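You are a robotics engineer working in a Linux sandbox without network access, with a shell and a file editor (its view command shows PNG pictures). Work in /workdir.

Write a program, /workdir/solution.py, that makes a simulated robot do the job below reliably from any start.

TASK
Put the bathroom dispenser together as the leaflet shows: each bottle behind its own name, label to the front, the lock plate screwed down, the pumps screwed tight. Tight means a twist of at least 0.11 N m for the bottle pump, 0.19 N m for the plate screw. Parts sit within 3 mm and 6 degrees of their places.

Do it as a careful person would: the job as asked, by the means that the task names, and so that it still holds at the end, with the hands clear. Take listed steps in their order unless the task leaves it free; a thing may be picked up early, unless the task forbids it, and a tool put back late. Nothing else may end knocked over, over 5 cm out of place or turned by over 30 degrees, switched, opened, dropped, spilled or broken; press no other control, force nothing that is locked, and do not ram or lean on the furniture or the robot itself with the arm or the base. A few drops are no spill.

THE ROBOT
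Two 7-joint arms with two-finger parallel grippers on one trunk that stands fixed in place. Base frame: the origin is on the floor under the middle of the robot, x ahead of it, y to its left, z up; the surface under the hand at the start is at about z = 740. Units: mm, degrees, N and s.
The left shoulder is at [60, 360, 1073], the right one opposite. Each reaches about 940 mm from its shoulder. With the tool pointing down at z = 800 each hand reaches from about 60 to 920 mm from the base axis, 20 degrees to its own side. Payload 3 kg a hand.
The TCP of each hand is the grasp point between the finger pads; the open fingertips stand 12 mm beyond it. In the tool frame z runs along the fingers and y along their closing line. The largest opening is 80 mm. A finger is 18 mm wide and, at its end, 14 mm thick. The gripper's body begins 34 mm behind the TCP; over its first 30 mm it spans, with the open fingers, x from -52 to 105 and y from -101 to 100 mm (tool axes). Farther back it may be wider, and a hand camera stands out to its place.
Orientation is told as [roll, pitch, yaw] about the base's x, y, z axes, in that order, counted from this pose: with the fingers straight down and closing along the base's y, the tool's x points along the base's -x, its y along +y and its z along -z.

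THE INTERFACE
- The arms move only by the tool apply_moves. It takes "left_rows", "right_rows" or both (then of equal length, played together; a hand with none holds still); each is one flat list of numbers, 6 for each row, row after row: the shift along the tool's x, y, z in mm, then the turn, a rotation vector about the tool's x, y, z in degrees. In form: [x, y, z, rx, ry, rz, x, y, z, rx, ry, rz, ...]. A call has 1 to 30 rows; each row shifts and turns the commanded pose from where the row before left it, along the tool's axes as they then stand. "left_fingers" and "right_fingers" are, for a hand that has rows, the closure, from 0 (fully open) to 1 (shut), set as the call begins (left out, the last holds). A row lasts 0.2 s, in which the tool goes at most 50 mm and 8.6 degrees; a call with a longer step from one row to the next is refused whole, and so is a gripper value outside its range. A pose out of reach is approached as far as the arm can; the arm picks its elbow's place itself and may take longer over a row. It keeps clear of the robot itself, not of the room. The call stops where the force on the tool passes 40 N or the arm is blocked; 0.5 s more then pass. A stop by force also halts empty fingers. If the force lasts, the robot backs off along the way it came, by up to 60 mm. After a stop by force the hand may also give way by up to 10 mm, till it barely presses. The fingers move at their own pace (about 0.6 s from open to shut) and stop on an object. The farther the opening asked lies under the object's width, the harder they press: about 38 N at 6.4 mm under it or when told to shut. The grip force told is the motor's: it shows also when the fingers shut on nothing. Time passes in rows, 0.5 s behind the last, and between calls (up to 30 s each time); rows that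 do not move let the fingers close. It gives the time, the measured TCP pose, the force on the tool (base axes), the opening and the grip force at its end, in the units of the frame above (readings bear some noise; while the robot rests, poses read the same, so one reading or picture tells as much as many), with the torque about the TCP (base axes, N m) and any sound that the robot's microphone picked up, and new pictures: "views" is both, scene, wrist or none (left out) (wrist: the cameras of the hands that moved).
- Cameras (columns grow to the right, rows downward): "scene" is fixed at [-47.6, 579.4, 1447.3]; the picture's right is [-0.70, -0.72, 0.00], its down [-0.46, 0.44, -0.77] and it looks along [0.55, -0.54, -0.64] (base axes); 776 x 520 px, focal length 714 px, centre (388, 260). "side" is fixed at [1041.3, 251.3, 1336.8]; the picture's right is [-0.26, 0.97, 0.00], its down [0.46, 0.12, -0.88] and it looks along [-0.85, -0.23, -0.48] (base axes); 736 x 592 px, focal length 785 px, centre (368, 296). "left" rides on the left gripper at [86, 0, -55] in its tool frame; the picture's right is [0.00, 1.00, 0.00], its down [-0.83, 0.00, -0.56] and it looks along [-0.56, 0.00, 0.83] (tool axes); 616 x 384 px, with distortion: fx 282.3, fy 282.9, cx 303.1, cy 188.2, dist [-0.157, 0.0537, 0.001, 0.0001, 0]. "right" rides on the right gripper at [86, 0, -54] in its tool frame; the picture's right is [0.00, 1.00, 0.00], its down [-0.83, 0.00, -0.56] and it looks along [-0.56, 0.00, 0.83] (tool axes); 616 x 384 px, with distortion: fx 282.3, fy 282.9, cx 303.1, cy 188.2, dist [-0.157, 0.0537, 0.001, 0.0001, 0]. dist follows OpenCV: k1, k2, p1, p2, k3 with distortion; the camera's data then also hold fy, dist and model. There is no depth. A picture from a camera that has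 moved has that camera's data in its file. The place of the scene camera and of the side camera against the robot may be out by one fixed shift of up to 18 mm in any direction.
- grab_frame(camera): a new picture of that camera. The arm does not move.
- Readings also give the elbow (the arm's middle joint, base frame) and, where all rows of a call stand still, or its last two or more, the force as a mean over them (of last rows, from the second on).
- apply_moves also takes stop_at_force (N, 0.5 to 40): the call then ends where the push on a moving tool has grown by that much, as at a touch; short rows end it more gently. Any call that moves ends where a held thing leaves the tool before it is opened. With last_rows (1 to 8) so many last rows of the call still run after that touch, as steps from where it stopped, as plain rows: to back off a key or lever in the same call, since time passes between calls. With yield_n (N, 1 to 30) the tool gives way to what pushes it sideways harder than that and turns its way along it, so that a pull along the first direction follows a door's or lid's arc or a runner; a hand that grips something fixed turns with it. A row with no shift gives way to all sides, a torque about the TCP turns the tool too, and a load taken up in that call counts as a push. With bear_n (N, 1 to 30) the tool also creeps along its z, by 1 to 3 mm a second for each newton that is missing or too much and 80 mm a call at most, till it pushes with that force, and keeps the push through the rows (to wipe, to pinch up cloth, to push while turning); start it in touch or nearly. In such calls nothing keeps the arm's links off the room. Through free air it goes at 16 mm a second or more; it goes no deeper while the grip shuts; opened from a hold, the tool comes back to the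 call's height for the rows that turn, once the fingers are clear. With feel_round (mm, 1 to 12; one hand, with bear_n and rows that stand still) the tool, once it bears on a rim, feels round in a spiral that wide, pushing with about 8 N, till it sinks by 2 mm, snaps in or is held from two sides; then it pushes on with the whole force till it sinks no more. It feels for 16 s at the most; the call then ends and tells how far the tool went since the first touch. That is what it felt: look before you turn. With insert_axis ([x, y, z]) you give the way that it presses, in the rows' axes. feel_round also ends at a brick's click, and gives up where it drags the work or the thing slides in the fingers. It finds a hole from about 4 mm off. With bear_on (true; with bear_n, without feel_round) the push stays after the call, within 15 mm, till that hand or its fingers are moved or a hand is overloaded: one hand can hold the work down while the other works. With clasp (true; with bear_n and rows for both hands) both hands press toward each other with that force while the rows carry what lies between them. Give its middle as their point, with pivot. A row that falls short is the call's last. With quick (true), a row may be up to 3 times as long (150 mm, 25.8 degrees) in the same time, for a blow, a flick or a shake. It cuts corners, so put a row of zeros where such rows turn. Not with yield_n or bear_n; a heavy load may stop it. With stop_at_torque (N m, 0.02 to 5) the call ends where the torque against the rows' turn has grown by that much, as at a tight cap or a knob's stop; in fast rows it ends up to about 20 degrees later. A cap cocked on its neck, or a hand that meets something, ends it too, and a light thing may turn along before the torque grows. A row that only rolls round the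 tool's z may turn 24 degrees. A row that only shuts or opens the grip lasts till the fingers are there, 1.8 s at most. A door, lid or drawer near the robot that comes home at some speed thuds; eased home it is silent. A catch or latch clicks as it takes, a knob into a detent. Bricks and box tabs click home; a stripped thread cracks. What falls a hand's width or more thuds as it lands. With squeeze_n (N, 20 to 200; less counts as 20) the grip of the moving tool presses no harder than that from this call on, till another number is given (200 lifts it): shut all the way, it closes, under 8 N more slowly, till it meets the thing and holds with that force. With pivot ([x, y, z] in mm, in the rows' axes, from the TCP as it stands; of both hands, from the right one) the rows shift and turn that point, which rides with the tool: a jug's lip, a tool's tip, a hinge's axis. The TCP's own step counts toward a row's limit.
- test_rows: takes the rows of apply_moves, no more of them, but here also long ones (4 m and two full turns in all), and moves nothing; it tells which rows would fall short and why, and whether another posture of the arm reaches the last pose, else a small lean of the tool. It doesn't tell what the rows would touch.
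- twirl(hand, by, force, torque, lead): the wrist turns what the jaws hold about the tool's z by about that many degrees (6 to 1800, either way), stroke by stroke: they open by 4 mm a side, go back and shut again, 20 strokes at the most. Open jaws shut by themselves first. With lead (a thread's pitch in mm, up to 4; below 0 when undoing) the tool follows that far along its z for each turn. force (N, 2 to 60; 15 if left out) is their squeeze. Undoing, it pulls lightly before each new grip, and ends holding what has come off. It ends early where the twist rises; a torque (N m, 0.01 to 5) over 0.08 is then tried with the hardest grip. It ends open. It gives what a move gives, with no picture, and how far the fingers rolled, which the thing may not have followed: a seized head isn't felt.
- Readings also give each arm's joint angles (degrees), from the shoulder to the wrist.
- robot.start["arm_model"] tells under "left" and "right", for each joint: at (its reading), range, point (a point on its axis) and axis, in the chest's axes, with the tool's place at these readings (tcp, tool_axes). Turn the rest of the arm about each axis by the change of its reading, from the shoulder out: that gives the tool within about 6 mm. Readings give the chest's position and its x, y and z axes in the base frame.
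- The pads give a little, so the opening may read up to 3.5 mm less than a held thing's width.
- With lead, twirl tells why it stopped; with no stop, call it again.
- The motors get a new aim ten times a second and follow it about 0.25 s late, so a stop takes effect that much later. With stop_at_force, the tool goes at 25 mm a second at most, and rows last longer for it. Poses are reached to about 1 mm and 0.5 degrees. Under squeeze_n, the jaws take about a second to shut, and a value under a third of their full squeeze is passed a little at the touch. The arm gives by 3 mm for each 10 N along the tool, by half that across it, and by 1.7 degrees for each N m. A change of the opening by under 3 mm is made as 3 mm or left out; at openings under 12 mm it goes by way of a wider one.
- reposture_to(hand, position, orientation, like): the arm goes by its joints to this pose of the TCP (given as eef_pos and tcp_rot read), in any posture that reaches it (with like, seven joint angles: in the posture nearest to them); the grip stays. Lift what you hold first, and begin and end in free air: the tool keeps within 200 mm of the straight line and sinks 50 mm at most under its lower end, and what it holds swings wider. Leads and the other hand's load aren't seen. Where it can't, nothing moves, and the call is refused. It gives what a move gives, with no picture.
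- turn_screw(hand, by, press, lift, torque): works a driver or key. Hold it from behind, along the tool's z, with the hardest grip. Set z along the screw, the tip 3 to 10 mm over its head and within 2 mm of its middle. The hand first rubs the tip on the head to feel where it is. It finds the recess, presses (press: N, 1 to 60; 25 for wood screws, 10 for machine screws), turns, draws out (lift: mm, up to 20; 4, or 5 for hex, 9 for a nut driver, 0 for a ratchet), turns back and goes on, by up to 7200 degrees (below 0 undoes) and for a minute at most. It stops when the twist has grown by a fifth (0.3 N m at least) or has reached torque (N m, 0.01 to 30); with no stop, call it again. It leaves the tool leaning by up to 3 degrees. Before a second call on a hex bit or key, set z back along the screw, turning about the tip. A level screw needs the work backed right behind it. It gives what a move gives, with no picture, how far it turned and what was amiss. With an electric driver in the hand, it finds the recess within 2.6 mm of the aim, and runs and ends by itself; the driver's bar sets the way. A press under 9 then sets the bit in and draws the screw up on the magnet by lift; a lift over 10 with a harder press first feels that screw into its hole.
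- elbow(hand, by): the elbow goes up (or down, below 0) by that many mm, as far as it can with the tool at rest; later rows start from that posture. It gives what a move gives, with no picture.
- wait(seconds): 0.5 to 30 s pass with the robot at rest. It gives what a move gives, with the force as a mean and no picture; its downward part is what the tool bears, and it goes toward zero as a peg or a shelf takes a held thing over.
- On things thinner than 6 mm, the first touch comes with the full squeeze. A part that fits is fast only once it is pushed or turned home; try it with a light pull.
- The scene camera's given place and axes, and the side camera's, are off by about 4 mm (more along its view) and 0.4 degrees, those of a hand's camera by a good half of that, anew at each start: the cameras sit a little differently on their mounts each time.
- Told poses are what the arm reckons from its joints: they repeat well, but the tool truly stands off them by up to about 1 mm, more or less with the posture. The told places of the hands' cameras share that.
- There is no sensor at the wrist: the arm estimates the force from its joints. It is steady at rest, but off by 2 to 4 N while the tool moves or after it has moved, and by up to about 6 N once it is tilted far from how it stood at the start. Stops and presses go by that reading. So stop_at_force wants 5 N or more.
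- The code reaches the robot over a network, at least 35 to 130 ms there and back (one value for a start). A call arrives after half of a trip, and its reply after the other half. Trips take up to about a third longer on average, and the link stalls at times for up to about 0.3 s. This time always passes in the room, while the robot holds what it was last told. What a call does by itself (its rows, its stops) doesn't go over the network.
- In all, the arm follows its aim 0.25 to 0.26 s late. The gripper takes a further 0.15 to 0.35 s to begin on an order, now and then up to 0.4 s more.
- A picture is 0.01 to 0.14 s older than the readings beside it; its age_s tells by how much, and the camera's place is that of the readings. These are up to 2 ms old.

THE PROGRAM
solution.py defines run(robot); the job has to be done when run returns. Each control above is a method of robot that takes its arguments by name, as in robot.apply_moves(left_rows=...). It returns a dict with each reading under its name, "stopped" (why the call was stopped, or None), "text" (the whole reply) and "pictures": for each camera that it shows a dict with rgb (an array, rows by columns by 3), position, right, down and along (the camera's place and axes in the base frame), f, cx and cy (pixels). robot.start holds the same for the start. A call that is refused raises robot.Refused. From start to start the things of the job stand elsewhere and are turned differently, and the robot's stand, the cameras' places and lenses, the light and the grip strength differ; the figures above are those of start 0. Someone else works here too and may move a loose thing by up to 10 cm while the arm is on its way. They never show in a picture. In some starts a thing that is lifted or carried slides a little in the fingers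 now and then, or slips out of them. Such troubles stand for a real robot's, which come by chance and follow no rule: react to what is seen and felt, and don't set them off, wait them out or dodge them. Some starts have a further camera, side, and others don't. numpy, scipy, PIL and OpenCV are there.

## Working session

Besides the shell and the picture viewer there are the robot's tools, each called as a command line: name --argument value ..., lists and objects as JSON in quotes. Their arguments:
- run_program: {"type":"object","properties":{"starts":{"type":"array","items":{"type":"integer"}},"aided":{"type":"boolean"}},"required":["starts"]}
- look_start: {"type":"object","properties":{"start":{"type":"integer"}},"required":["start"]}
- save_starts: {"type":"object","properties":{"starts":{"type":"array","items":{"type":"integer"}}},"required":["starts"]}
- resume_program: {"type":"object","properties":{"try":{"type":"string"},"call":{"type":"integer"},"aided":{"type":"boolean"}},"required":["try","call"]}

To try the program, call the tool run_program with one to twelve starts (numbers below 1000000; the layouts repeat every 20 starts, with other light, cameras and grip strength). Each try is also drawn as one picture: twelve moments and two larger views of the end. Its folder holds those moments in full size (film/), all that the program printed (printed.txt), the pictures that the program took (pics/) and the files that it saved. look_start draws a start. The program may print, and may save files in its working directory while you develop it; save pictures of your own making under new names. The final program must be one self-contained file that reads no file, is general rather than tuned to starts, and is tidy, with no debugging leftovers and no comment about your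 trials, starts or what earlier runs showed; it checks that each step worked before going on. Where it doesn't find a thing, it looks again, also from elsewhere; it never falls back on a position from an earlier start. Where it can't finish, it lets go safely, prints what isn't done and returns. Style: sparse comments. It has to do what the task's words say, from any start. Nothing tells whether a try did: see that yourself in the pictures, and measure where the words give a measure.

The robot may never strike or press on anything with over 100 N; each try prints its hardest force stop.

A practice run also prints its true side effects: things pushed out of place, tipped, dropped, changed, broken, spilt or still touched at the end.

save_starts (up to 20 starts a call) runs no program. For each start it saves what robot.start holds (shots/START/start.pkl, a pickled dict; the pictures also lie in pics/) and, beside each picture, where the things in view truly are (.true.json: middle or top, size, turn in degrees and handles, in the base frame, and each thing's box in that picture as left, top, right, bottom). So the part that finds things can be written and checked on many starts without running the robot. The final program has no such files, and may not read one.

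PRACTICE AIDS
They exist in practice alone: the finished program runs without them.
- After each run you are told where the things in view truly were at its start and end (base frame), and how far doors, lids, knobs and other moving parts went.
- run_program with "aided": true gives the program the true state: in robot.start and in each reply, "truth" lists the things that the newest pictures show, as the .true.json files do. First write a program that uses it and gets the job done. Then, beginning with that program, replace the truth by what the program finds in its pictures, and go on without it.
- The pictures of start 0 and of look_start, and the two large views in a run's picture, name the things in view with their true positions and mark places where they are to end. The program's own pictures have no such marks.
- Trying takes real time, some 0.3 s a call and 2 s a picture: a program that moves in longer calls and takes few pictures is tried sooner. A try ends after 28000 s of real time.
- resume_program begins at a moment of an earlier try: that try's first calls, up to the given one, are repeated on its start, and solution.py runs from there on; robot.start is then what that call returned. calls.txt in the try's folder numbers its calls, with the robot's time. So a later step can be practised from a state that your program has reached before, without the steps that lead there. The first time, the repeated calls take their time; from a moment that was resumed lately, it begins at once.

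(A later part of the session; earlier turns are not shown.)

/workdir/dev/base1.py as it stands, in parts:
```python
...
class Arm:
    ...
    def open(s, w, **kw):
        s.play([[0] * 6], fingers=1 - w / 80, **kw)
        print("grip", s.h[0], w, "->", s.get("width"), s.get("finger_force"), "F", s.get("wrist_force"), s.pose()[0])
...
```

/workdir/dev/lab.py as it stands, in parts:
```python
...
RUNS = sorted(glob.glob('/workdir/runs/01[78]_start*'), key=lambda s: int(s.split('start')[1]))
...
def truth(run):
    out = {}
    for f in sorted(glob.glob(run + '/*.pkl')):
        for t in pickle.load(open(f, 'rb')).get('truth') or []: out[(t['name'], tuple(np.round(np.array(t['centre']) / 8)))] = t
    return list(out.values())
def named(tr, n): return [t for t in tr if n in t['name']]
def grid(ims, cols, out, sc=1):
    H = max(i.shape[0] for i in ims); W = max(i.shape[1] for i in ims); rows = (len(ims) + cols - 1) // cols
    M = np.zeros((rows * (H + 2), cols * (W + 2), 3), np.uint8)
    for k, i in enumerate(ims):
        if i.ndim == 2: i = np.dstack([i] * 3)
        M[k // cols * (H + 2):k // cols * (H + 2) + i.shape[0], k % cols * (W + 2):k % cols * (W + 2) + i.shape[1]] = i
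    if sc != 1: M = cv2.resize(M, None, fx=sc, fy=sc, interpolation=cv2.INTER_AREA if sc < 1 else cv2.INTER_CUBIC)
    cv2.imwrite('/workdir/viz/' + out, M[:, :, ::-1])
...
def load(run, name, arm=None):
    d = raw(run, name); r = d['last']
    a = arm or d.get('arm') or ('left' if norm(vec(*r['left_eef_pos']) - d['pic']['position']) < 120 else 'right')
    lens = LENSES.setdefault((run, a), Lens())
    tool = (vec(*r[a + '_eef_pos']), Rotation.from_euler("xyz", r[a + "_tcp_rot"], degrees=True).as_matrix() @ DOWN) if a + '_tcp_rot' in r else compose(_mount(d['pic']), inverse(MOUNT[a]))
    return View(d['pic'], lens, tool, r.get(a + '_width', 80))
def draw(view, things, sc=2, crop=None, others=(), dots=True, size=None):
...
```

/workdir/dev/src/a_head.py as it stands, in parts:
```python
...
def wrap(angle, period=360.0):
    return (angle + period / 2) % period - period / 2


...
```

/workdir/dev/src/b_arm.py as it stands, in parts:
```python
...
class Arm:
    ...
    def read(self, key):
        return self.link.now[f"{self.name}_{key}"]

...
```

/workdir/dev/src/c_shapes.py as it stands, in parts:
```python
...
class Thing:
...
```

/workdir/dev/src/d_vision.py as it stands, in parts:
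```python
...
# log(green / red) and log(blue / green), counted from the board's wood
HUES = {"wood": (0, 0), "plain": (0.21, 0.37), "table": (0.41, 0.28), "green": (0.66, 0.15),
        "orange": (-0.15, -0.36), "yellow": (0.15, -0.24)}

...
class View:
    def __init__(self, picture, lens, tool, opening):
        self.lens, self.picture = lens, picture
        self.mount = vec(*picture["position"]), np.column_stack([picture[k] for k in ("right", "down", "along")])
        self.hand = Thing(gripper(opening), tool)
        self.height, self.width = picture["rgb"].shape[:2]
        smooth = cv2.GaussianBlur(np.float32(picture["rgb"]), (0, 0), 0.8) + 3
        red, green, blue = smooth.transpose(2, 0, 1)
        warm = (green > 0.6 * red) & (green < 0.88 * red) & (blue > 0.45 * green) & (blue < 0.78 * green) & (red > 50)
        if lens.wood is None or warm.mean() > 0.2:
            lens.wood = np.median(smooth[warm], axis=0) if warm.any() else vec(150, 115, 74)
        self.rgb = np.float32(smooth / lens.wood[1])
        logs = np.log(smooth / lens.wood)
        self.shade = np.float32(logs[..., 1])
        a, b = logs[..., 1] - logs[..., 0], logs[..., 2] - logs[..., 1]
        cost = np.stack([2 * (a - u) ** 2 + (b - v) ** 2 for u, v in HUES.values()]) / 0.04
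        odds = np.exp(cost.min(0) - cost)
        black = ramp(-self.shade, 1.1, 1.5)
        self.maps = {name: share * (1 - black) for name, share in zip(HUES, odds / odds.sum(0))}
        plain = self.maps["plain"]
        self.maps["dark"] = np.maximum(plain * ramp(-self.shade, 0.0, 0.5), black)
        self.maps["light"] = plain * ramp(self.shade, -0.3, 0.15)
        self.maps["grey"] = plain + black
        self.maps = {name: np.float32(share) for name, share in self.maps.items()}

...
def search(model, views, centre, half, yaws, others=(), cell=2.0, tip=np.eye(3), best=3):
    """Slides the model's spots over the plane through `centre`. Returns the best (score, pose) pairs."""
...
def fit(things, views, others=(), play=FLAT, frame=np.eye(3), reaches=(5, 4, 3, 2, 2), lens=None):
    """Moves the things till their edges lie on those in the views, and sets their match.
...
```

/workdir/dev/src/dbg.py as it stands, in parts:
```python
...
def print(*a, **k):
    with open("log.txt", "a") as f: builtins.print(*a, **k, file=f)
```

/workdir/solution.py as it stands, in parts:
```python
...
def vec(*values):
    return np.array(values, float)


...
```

View /workdir/viz/m1.png

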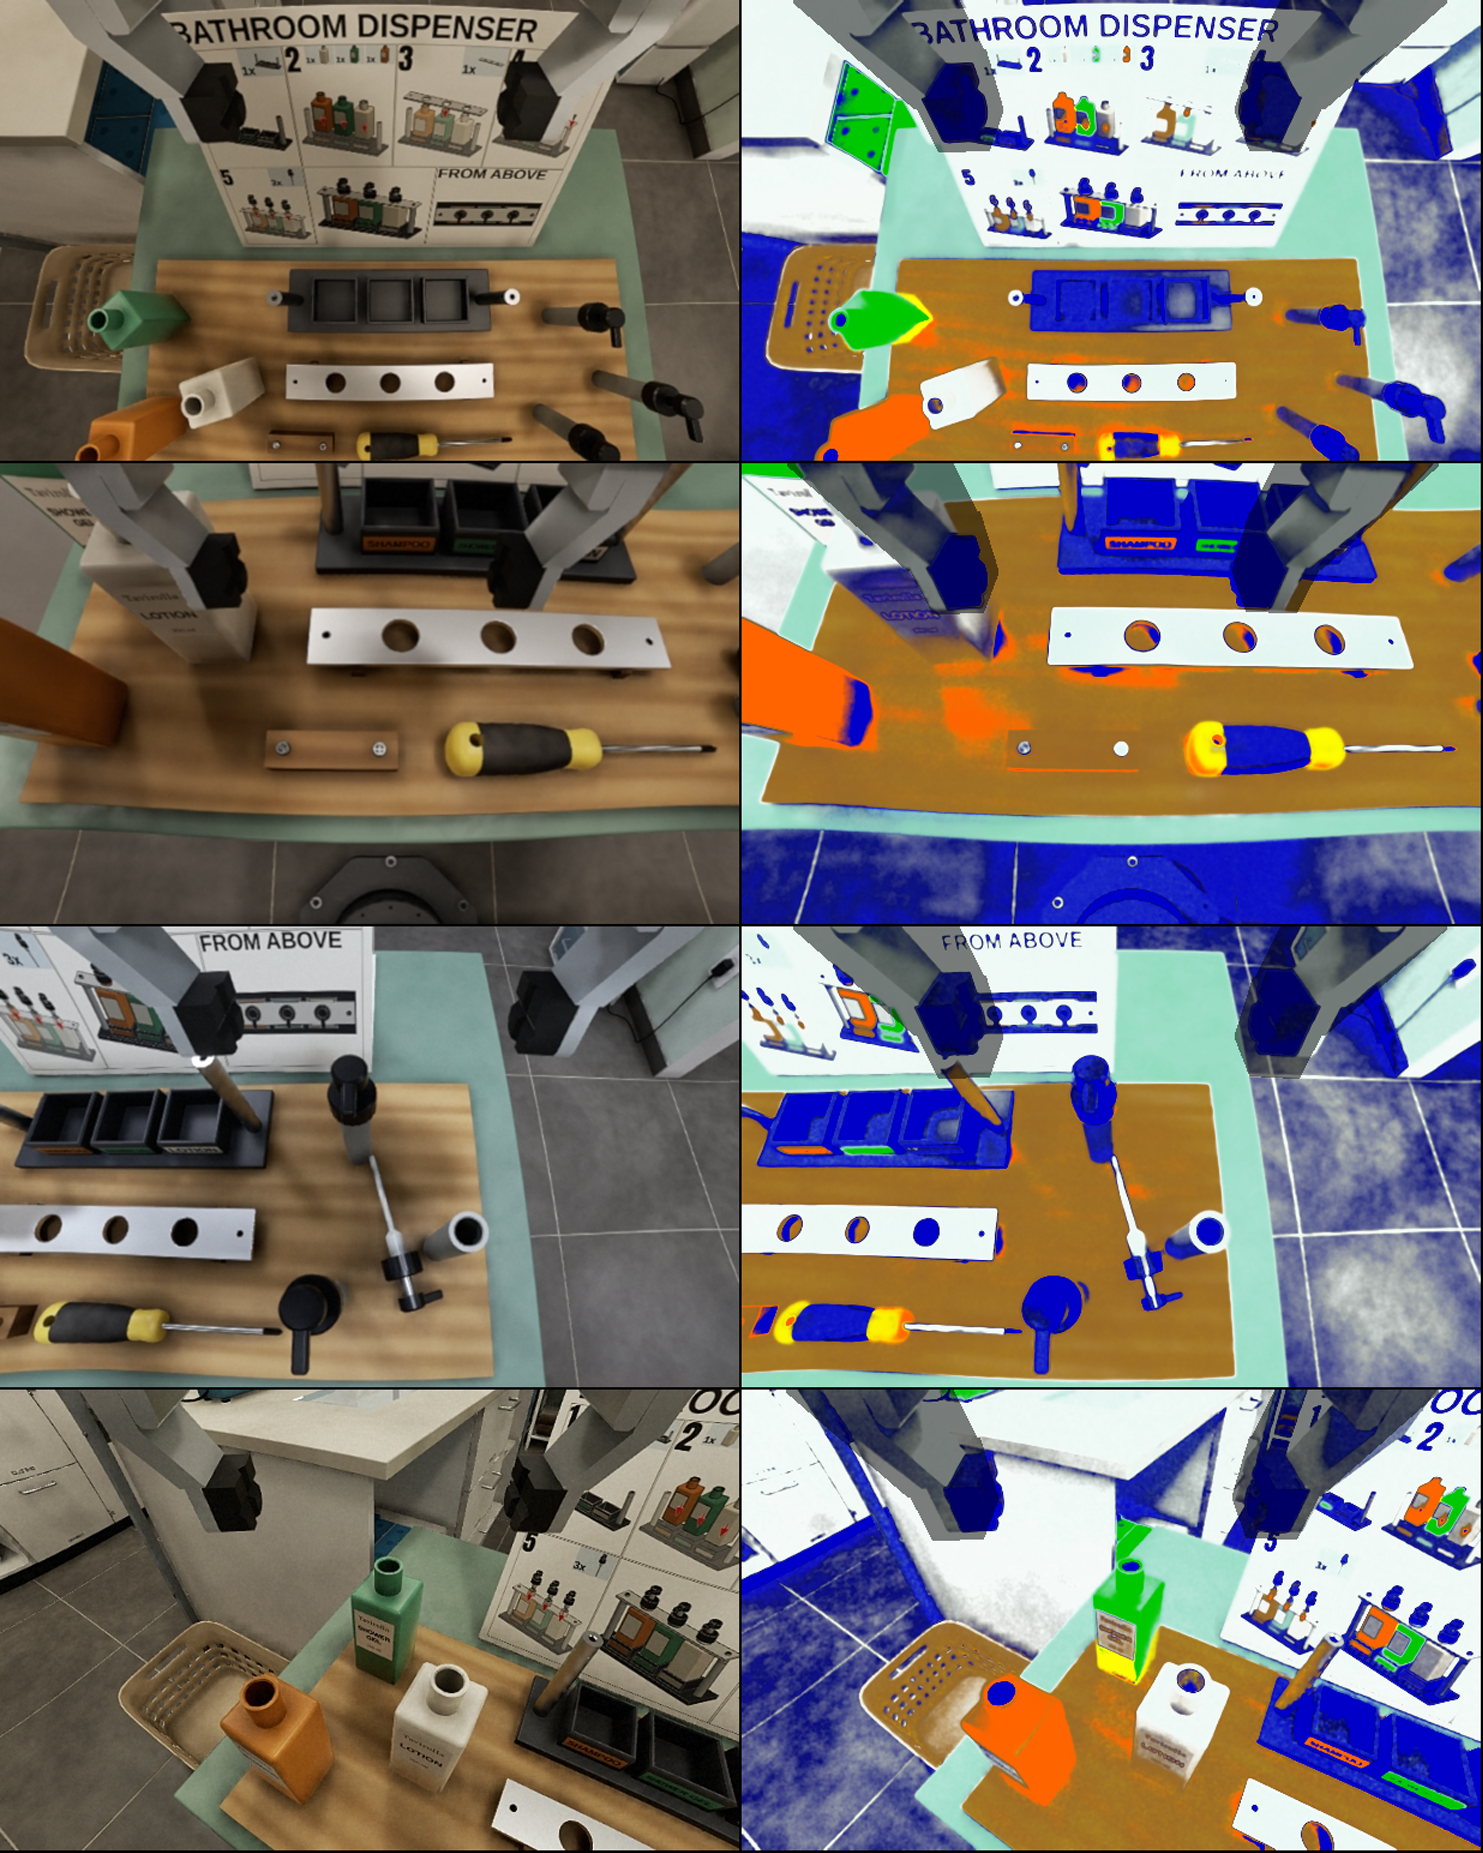

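```bash
cd /workdir; python3 - <<'EOF'
s=open('dev/src/d_vision.py').read()
s=s.replace('''HUES = {"wood": (0, 0), "plain": (0.21, 0.37), "table": (0.41, 0.28), "green": (0.66, 0.15),
        "orange": (-0.15, -0.36), "yellow": (0.15, -0.24)}''','''HUES = {"wood": (0, 0), "shadow": (-0.08, -0.15), "plain": (0.21, 0.37), "table": (0.41, 0.28),
        "green": (0.66, 0.15), "orange": (-0.17, -0.42), "yellow": (0.15, -0.24)}''')
s=s.replace('''        plain = self.maps["plain"]
''','''        plain = self.maps["plain"]
        self.maps["wood"] += self.maps.pop("shadow")
''')
open('dev/src/d_vision.py','w').write(s)
EOF
cat > dev/t3.py <<'EOF'
exec(open('/workdir/dev/lab.py').read())
def err(t,tr,name,dy=90):
    q=named(tr,name)[0]; return '%s %5.1f %5.1f %4.1f m%.2f'%(name[:3],*(t.p[:2]-q['centre'][:2]),wrap(t.yaw-q['yaw']-dy,180),t.match)
ims=[]
for run in RUNS:
    tr=truth(run); t0=time.time()
    v=load(run,'r0')
    s,pose=search(BOARD,[v],vec(480,-50,750),(220,260),range(-20,21,4),cell=5,best=1)[0]
    board=fit([Thing(BOARD,pose)],[v],reaches=(6,4,3,2))
    s1,pose=search(HOLDER,[v],board.p,(150,340),range(-90,90,3),cell=3,best=1)[0]
    holder=fit([Thing(HOLDER,pose)],[v])
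    s2,pose=search(PLATE,[v],board.p+Z*12,(150,340),range(-90,90,3),cell=3,best=1)[0]
    plate=fit([Thing(PLATE,pose)],[v])
    print(run[-2:],'%.2f %.2f %.2f'%(s,s1,s2),err(board,tr,'board'),err(holder,tr,'holder'),err(plate,tr,'lock'),'%.1fs'%(time.time()-t0),end=' ')
    for a in 'rl':
        vs=[load(run,a+'1'),load(run,a+'2')]; lens=vs[0].lens
        P,H=Thing(PLATE,plate.pose),Thing(HOLDER,holder.pose)
        fit([P,H],vs,play=vec(20,20,0,0,0,20),lens=lens,reaches=(8,6,4,3,2,2,2))
        print('\n      ',a,err(H,tr,'holder'),err(P,tr,'lock'),lens.error,end='')
        if run in (RUNS[0],RUNS[5]) and a=='r': ims+=[draw(x,[P,H],sc=2,crop=(P.p+H.p)/2,size=(1100,600)) for x in vs]
    print()
grid(ims,2,'m1.png',0.9)
EOF
python3 dev/t3.py
```

```text
20 0.76 0.69 0.80 boa   2.0  -5.0  0.0 m0.00 hol  -2.0  -5.0  0.0 m0.00 loc   1.0  -5.0  0.0 m0.00 0.3s 
       r hol  -2.0  -5.0  0.0 m0.00 loc   1.0  -5.0  0.0 m0.00 [0. 0. 0. 0. 0. 0.]
       l hol  -2.0  -5.0  0.0 m0.00 loc   1.0  -5.0  0.0 m0.00 [0. 0. 0. 0. 0. 0.]
21 0.73 0.60 0.70 boa   2.0  -5.0  0.0 m0.00 hol  -5.0  -5.0  0.0 m0.00 loc  -2.0  -2.0  0.0 m0.00 0.3s 
       r hol  -5.0  -5.0  0.0 m0.00 loc  -2.0  -2.0  0.0 m0.00 [0. 0. 0. 0. 0. 0.]
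       l hol  -5.0  -5.0  0.0 m0.00 loc  -2.0  -2.0  0.0 m0.00 [0. 0. 0. 0. 0. 0.]
22 0.52 0.58 0.75 boa   7.0  -5.0  0.0 m0.00 hol  -6.0   4.0  0.0 m0.00 loc  -3.0  -2.0  0.0 m0.00 0.3s 
       r hol  -6.0   4.0  0.0 m0.00 loc  -3.0  -2.0  0.0 m0.00 [0. 0. 0. 0. 0. 0.]
       l hol  -6.0   4.0  0.0 m0.00 loc  -3.0  -2.0  0.0 m0.00 [0. 0. 0. 0. 0. 0.]
24 0.58 0.50 0.78 boa   7.0  -5.0  0.0 m0.00 hol   0.0   1.0  0.0 m0.00 loc   6.0  -2.0  0.0 m0.00 0.3s 
       r hol   0.0   1.0  0.0 m0.00 loc   6.0  -2.0  0.0 m0.00 [0. 0. 0. 0. 0. 0.]
       l hol   0.0   1.0  0.0 m0.00 loc   6.0  -2.0  0.0 m0.00 [0. 0. 0. 0. 0. 0.]
27 0.75 0.66 0.77 boa   2.0  -5.0  0.0 m0.00 hol  -5.0  -2.0  0.0 m0.00 loc  -2.0  -2.0  0.0 m0.00 0.3s 
       r hol  -5.0  -2.0  0.0 m0.00 loc  -2.0  -2.0  0.0 m0.00 [0. 0. 0. 0. 0. 0.]
       l hol  -5.0  -2.0  0.0 m0.00 loc  -2.0  -2.0  0.0 m0.00 [0. 0. 0. 0. 0. 0.]
28 0.75 0.69 0.71 boa   2.0   5.0  0.0 m0.00 hol  -5.0  -1.0  0.0 m0.00 loc  -2.0  -4.0  0.0 m0.00 0.3s 
       r hol  -5.0  -1.0  0.0 m0.00 loc  -2.0  -4.0  0.0 m0.00 [0. 0. 0. 0. 0. 0.]
       l hol  -5.0  -1.0  0.0 m0.00 loc  -2.0  -4.0  0.0 m0.00 [0. 0. 0. 0. 0. 0.]
29 0.70 0.76 0.72 boa   2.0   0.0  0.0 m0.00 hol  -2.0  -3.0  0.0 m0.00 loc   1.0   0.0  0.0 m0.00 0.3s 
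       r hol  -2.0  -3.0  0.0 m0.00 loc   1.0   0.0  0.0 m0.00 [0. 0. 0. 0. 0. 0.]
       l hol  -2.0  -3.0  0.0 m0.00 loc   1.0   0.0  0.0 m0.00 [0. 0. 0. 0. 0. 0.]
30 0.76 0.73 0.83 boa  -3.0   0.0  0.0 m0.00 hol  -7.0   0.0  0.0 m0.00 loc  -4.0   3.0  0.0 m0.00 0.3s 
       r hol  -7.0   0.0  0.0 m0.00 loc  -4.0   3.0  0.0 m0.00 [0. 0. 0. 0. 0. 0.]
       l hol  -7.0   0.0  0.0 m0.00 loc  -4.0   3.0  0.0 m0.00 [0. 0. 0. 0. 0. 0.]
31 0.73 0.68 0.72 boa   7.0  -5.0  0.0 m0.00 hol   0.0  -5.0  0.0 m0.00 loc   3.0  -2.0  0.0 m0.00 0.3s 
       r hol   0.0  -5.0  0.0 m0.00 loc   3.0  -2.0  0.0 m0.00 [0. 0. 0. 0. 0. 0.]
       l hol   0.0  -5.0  0.0 m0.00 loc   3.0  -2.0  0.0 m0.00 [0. 0. 0. 0. 0. 0.]
32 0.74 0.63 0.82 boa   2.0   0.0  0.0 m0.00 hol  -2.0   6.0  0.0 m0.00 loc   1.0   3.0  0.0 m0.00 0.3s 
       r hol  -2.0   6.0  0.0 m0.00 loc   1.0   3.0  0.0 m0.00 [0. 0. 0. 0. 0. 0.]
       l hol  -2.0   6.0  0.0 m0.00 loc   1.0   3.0  0.0 m0.00 [0. 0. 0. 0. 0. 0.]
33 0.76 0.68 0.76 boa   2.0  -5.0  0.0 m0.00 hol  -5.0  -2.0  0.0 m0.00 loc  -2.0  -2.0  0.0 m0.00 0.3s 
       r hol  -5.0  -2.0  0.0 m0.00 loc  -2.0  -2.0  0.0 m0.00 [0. 0. 0. 0. 0. 0.]
       l hol  -5.0  -2.0  0.0 m0.00 loc  -2.0  -2.0  0.0 m0.00 [0. 0. 0. 0. 0. 0.]
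34 0.76 0.69 0.76 boa   2.0   5.0  0.0 m0.00 hol  -2.0  -1.0  0.0 m0.00 loc  -2.0   5.0  0.0 m0.00 0.3s 
       r hol  -2.0  -1.0  0.0 m0.00 loc  -2.0   5.0  0.0 m0.00 [0. 0. 0. 0. 0. 0.]
       l hol  -2.0  -1.0  0.0 m0.00 loc  -2.0   5.0  0.0 m0.00 [0. 0. 0. 0. 0. 0.]
35 0.75 0.76 0.79 boa   2.0   0.0  0.0 m0.00 hol  -5.0  -6.0  0.0 m0.00 loc  -2.0  -3.0  0.0 m0.00 0.3s 
       r hol  -5.0  -6.0  0.0 m0.00 loc  -2.0  -3.0  0.0 m0.00 [0. 0. 0. 0. 0. 0.]
       l hol  -5.0  -6.0  0.0 m0.00 loc  -2.0  -3.0  0.0 m0.00 [0. 0. 0. 0. 0. 0.]
37 0.58 0.70 0.83 boa   2.0   0.0  0.0 m0.00 hol  -2.0   6.0  0.0 m0.00 loc  -2.0   0.0  0.0 m0.00 0.3s 
       r hol  -2.0   6.0  0.0 m0.00 loc  -2.0   0.0  0.0 m0.00 [0. 0. 0. 0. 0. 0.]
       l hol  -2.0   6.0  0.0 m0.00 loc  -2.0   0.0  0.0 m0.00 [0. 0. 0. 0. 0. 0.]
38 0.70 0.77 0.77 boa   2.0   0.0  0.0 m0.00 hol  -2.0  -6.0  0.0 m0.00 loc   1.0  -3.0  0.0 m0.00 0.3s 
       r hol  -2.0  -6.0  0.0 m0.00 loc   1.0  -3.0  0.0 m0.00 [0. 0. 0. 0. 0. 0.]
       l hol  -2.0  -6.0  0.0 m0.00 loc   1.0  -3.0  0.0 m0.00 [0. 0. 0. 0. 0. 0.]
39 0.70 0.76 0.78 boa   2.0   0.0  0.0 m0.00 hol  -2.0  -9.0  0.0 m0.00 loc  -2.0  -3.0  0.0 m0.00 0.3s 
       r hol  -2.0  -9.0  0.0 m0.00 loc  -2.0  -3.0  0.0 m0.00 [0. 0. 0. 0. 0. 0.]
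       l hol  -2.0  -9.0  0.0 m0.00 loc  -2.0  -3.0  0.0 m0.00 [0. 0. 0. 0. 0. 0.]
```

```bash
cd /workdir; ls dev dev/src runs; cat dev/src/a_head.py dev/src/b_arm.py
```

```text
dev:
base0.py
base1.py
e1.py
e10.py
e11.py
e12.py
e2.py
e3.py
e4.py
e5.py
e6.py
e7.py
e8.py
e9.py
k1.py
kin.py
lab.py
mont.py
src
t1.py
t2.py
t3.py
vt.py

dev/src:
a_head.py
b_arm.py
c_shapes.py
d_vision.py
dbg.py

runs:
002_start0
003_start0
004_start6
005_start6
006_start6
007_start6
008_start6
009_start6
010_start6
011_start6
012_start6
013_start6
014_start6
015_start6
016_start6
017_start20
017_start22
017_start24
017_start29
017_start30
017_start37
018_start21
018_start27
018_start28
018_start31
018_start32
018_start33
018_start34
018_start35
018_start38
018_start39
"""Assembles the bathroom dispenser with two arms, guided by the hand cameras.

Lengths are in mm, angles in degrees. A pose is a pair (position, rotation matrix).
"""
import itertools

import cv2
import numpy as np
from scipy.spatial import ConvexHull
from scipy.spatial.transform import Rotation

X, Y, Z = np.eye(3)
DOWN = np.diag([-1.0, 1.0, -1.0])
STILL = [0.0] * 6


class Trouble(Exception):
    """A step did not go as planned."""


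def vec(*values):
    return np.array(values, float)


def norm(v):
    return float(np.linalg.norm(v))


def unit(v):
    return v / np.linalg.norm(v, axis=-1, keepdims=True)


def wrap(angle, period=360.0):
    return (angle + period / 2) % period - period / 2


def spin(rotvec):
    return Rotation.from_rotvec(rotvec, degrees=True).as_matrix()


def rotvec_of(R):
    return Rotation.from_matrix(R).as_rotvec(degrees=True)


def heading(v):
    return float(np.degrees(np.arctan2(v[1], v[0])))


def at_height(p, z):
    return vec(p[0], p[1], z)


def swing_between(a, b):
    """Rotation vector of the least turn that takes direction a to b."""
    axis = np.cross(a, b)
    return axis / max(norm(axis), 1e-9) * np.degrees(np.arctan2(norm(axis), a @ b))


def hand(yaw, pitch=0.0):
    """Tool pointing down at this yaw, then tipped about its own closing line."""
    return spin(Z * yaw) @ spin(Y * pitch) @ DOWN


def swing_twist(R):
    swing = swing_between(-Z, R[:, 2])
    return swing, heading((spin(-swing) @ R @ DOWN)[:, 0])


def upright(p, yaw=0.0):
    return vec(*p), spin(Z * yaw)


def compose(a, b):
    return a[0] + a[1] @ b[0], a[1] @ b[1]


def inverse(a):
    return -a[1].T @ a[0], a[1].T


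def carry(pose, points):
    return pose[0] + np.asarray(points) @ pose[1].T


def lattice(xs, ys, zs):
    return np.array(list(itertools.product(*map(np.atleast_1d, (xs, ys, zs)))), float)


def ring(centre, radius, n=24):
    angle = np.arange(n) * 2 * np.pi / n
    return vec(*centre) + radius * np.column_stack([np.cos(angle), np.sin(angle), np.zeros(n)])


# ---------------------------------------------------------------- motion

class Chain:
    """Kinematics of one arm, for many poses at once."""

    def __init__(self, model, chest):
        self.at = np.radians(model["at"])
        self.low, self.high = np.radians(model["range"]).T
        self.point = np.array(model["point"]) + chest
        self.axis = unit(np.array(model["axis"]))
        self.tcp = np.array(model["tcp"]) + chest
        self.tool = Rotation.from_matrix(np.array(model["tool_axes"]).T).as_matrix()

    def forward(self, q):
        R, t = np.tile(np.eye(3), (len(q), 1, 1)), np.zeros((len(q), 3))
        points, axes = [], []
        for j in range(7):
            points.append(R @ self.point[j] + t)
            axes.append(R @ self.axis[j])
            R = R @ Rotation.from_rotvec((q[:, j] - self.at[j])[:, None] * self.axis[j]).as_matrix()
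            t = points[-1] - R @ self.point[j]
        return R @ self.tcp + t, R @ self.tool, np.stack(points, 1), np.stack(axes, 1)

    def solve(self, p, R, seed, steps=30):
        """Joint angles near the seed, their least distance from a limit (-1 if none), the elbows."""
        q = np.radians(seed)
        for _ in range(steps):
            tip, tool, points, axes = self.forward(q)
            error = np.hstack([(p - tip) / 300, Rotation.from_matrix(R @ tool.transpose(0, 2, 1)).as_rotvec()])
            J = np.concatenate([np.cross(axes, tip[:, None] - points) / 300, axes], 2)
            step = (J @ np.linalg.solve(J.transpose(0, 2, 1) @ J + 1e-3 * np.eye(6), error[..., None]))[..., 0]
            step *= np.minimum(1, 0.5 / (np.abs(step).max(1, keepdims=True) + 1e-9))
            q = np.clip(q + step, self.low, self.high)
        room = np.degrees(np.minimum(q - self.low, self.high - q).min(1))
        return np.degrees(q), np.where(np.linalg.norm(error, axis=1) < 0.004, room, -1), points[:, 3]


class Arm:
    WRIST_MID = -45.0

    def __init__(self, link, name):
        self.link, self.name = link, name
        self.side = 1 if name == "left" else -1
        self.chain = Chain(link.now["arm_model"][name], vec(*link.now["chest position"]))
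        self.shoulder = self.chain.point[0]
        self.aim = self.pose
        self.aim_known = True

    def read(self, key):
        return self.link.now[f"{self.name}_{key}"]

    @property
    def pose(self):
        R = Rotation.from_euler("xyz", self.read("tcp_rot"), degrees=True).as_matrix() @ DOWN
        return vec(*self.read("eef_pos")), R

    @property
    def width(self):
        return self.read("width")

    def point(self, local):
        p, R = self.pose
        return p + R @ local

    def bearing(self, p, R):
        return heading(p - 207 * R[:, 2] - self.shoulder)

    def wrist_angle(self, p, R, near=WRIST_MID):
        """Rough angle of the last joint at this pose, with the elbow up."""
        return near + wrap(self.side * (swing_twist(R)[1] - self.bearing(p, R)) - near)

    def yaw_for(self, p, wrist):
        return heading(p - self.shoulder) + self.side * wrist

    def seed(self, p, R):
        return [-self.side * self.bearing(p, R), 5, 0, 115, 0, 60, self.wrist_angle(p, R)]

    def room(self, poses):
        """How far the joints stay from their limits at each pose; -1 if out of reach."""
        p, R = (np.array(v) for v in zip(*poses))
        return self.chain.solve(p, R, np.array([self.seed(*pose) for pose in poses]))[1]

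    def path(self, start, goal, wrist, step, turn):
        """Poses along a straight line, turning the way that the wrist has room for."""
        (p0, R0), (p1, R1) = start, goal
        (s0, t0), (s1, t1) = swing_twist(R0), swing_twist(R1)
        twist = wrap(t1 - t0)
        if abs(twist) > 25:
            change = self.wrist_angle(p1, R1) - self.wrist_angle(p0, R0, wrist)
            change = self.side * change + wrap(self.bearing(p1, R1) - self.bearing(p0, R0))
            twist = change + wrap(twist - change)
        n = max(1, int(np.ceil(max(norm(p1 - p0) / step, norm([twist, *(s1 - s0)]) / turn))))
        while True:
            poses = [(p0 + f * (p1 - p0), spin(s0 + f * (s1 - s0)) @ hand(t0 + f * twist)) for f in np.arange(n + 1) / n]
            if max(norm(rotvec_of(a[1].T @ b[1])) for a, b in zip(poses, poses[1:])) <= turn + 0.01:
                return poses, wrist + self.side * twist
            n += 1

    def rows(self, goals, step=45.0, turn=8.4):
        rows, pose, wrist = [], self.aim, self.read("joint angles")[6]
        for goal in goals:
            poses, wrist = self.path(pose, goal, wrist, step, turn)
            if rows:
                rows.append(STILL)
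            rows += [[*(a[1].T @ (b[0] - a[0])), *rotvec_of(a[1].T @ b[1])] for a, b in zip(poses, poses[1:])]
            pose = goal
        return rows

    def play(self, rows, opening=None, **options):
        """Runs rows and keeps track of the commanded pose. Returns why they were stopped, or None."""
        if opening is not None:
            options[f"{self.name}_fingers"] = float(np.clip(1 - opening / 80, 0, 1))
        pivot = vec(*options.get("pivot", (0, 0, 0)))
        if "pivot" in options:
            options["pivot"] = pivot.tolist()
        for i in range(0, len(rows), 30):
            batch = rows[i:i + 30]
            reply = self.link.call("apply_moves", **{f"{self.name}_rows": [float(v) for r in batch for v in r]}, **options)
            p, R = self.aim
            for row in batch:
                turned = R @ spin(row[3:])
                p, R = p + R @ (vec(*row[:3]) + pivot) - turned @ pivot, turned
            self.aim = p, R
            short = "out of reach" in reply["text"]
            if reply["stopped"] or short or "bear_n" in options:
                self.aim, self.aim_known = self.pose, False
            if reply["stopped"] or short:
                return reply["stopped"] or "out of reach"
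        return None

    def go(self, *goals, step=45.0, turn=8.4, rest=0, **options):
        """Moves through free air."""
        why = self.play(self.rows(goals, step, turn) + [STILL] * rest, **options)
        if why:
            raise Trouble(f"the {self.name} arm was stopped: {why}")
        (p, R), (true_p, true_R) = self.aim, self.pose
        share = 0.3 if self.aim_known else 1.0
        self.aim = p + share * (true_p - p), R @ spin(share * rotvec_of(R.T @ true_R))
        self.aim_known = True

    def shift(self, by, **options):
        self.go((self.aim[0] + by, self.aim[1]), **options)

    def rise(self, z, **options):
        if z > self.aim[0][2] + 1:
            self.go((at_height(self.aim[0], z), self.aim[1]), **options)

    def travel(self, p, R, over, **options):
        """Up to the height `over`, across, and down to the pose."""
        here, turned = self.aim
        goals = [(at_height(here, over), turned)] if here[2] < over - 3 else []
        if p[2] < over - 3:
            goals.append((at_height(p, over), R))
        self.go(*goals, (p, R), **options)

    def correct(self, target, R, local=(0, 0, 0), **options):
        """One step that brings the tool's point `local` to the target, judged by the measured pose."""
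        p, true_R = self.pose
        move = true_R.T @ (target - p) - local
        turn = rotvec_of(true_R.T @ R)
        n = int(np.ceil(max(norm(move) / options.pop("step", 10.0), norm(turn) / 2, 1)))
        return self.play([[*(move / n), *(turn / n * (norm(turn) > 0.35))]] * n, pivot=local, **options)

    def settle(self, target, R, local=(0, 0, 0), tolerance=0.4, tries=3):
        for _ in range(tries):
            error = target - self.point(vec(*local))
            if norm(error[:2]) < tolerance and abs(error[2]) < 2 * tolerance:
                break
            why = self.correct(target, R, local)
            if why:
                raise Trouble(f"the {self.name} arm was stopped: {why}")

    def grip(self, opening, squeeze=None):
        self.play([STILL], opening, **({"squeeze_n": squeeze} if squeeze else {}))
        return self.width

    def roll(self, angle, step=23.0, **options):
        n = int(np.ceil(abs(angle) / step))
        return self.play([[0, 0, 0, 0, 0, angle / n]] * n, **options)

    def unwind(self, p, R):
        """Goes to a pose in free air with the elbow up."""
        q, room, _ = self.chain.solve(p[None], R[None], np.array([self.seed(p, R)]))
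        angles = Rotation.from_matrix(R @ DOWN).as_euler("xyz", degrees=True)
        self.link.call("reposture_to", hand=self.name, position=p.tolist(), orientation=angles.tolist(), like=q[0].tolist())
        self.aim, self.aim_known = self.pose, False


class Link:
    """The robot's controls, and the latest readings."""

    def __init__(self, robot):
        self.robot, self.now = robot, robot.start

    def call(self, control, **arguments):
        try:
            self.now = getattr(self.robot, control)(**arguments)
        except self.robot.Refused as refusal:
            raise Trouble(f"{control} was refused: {refusal}")
        return self.now
```

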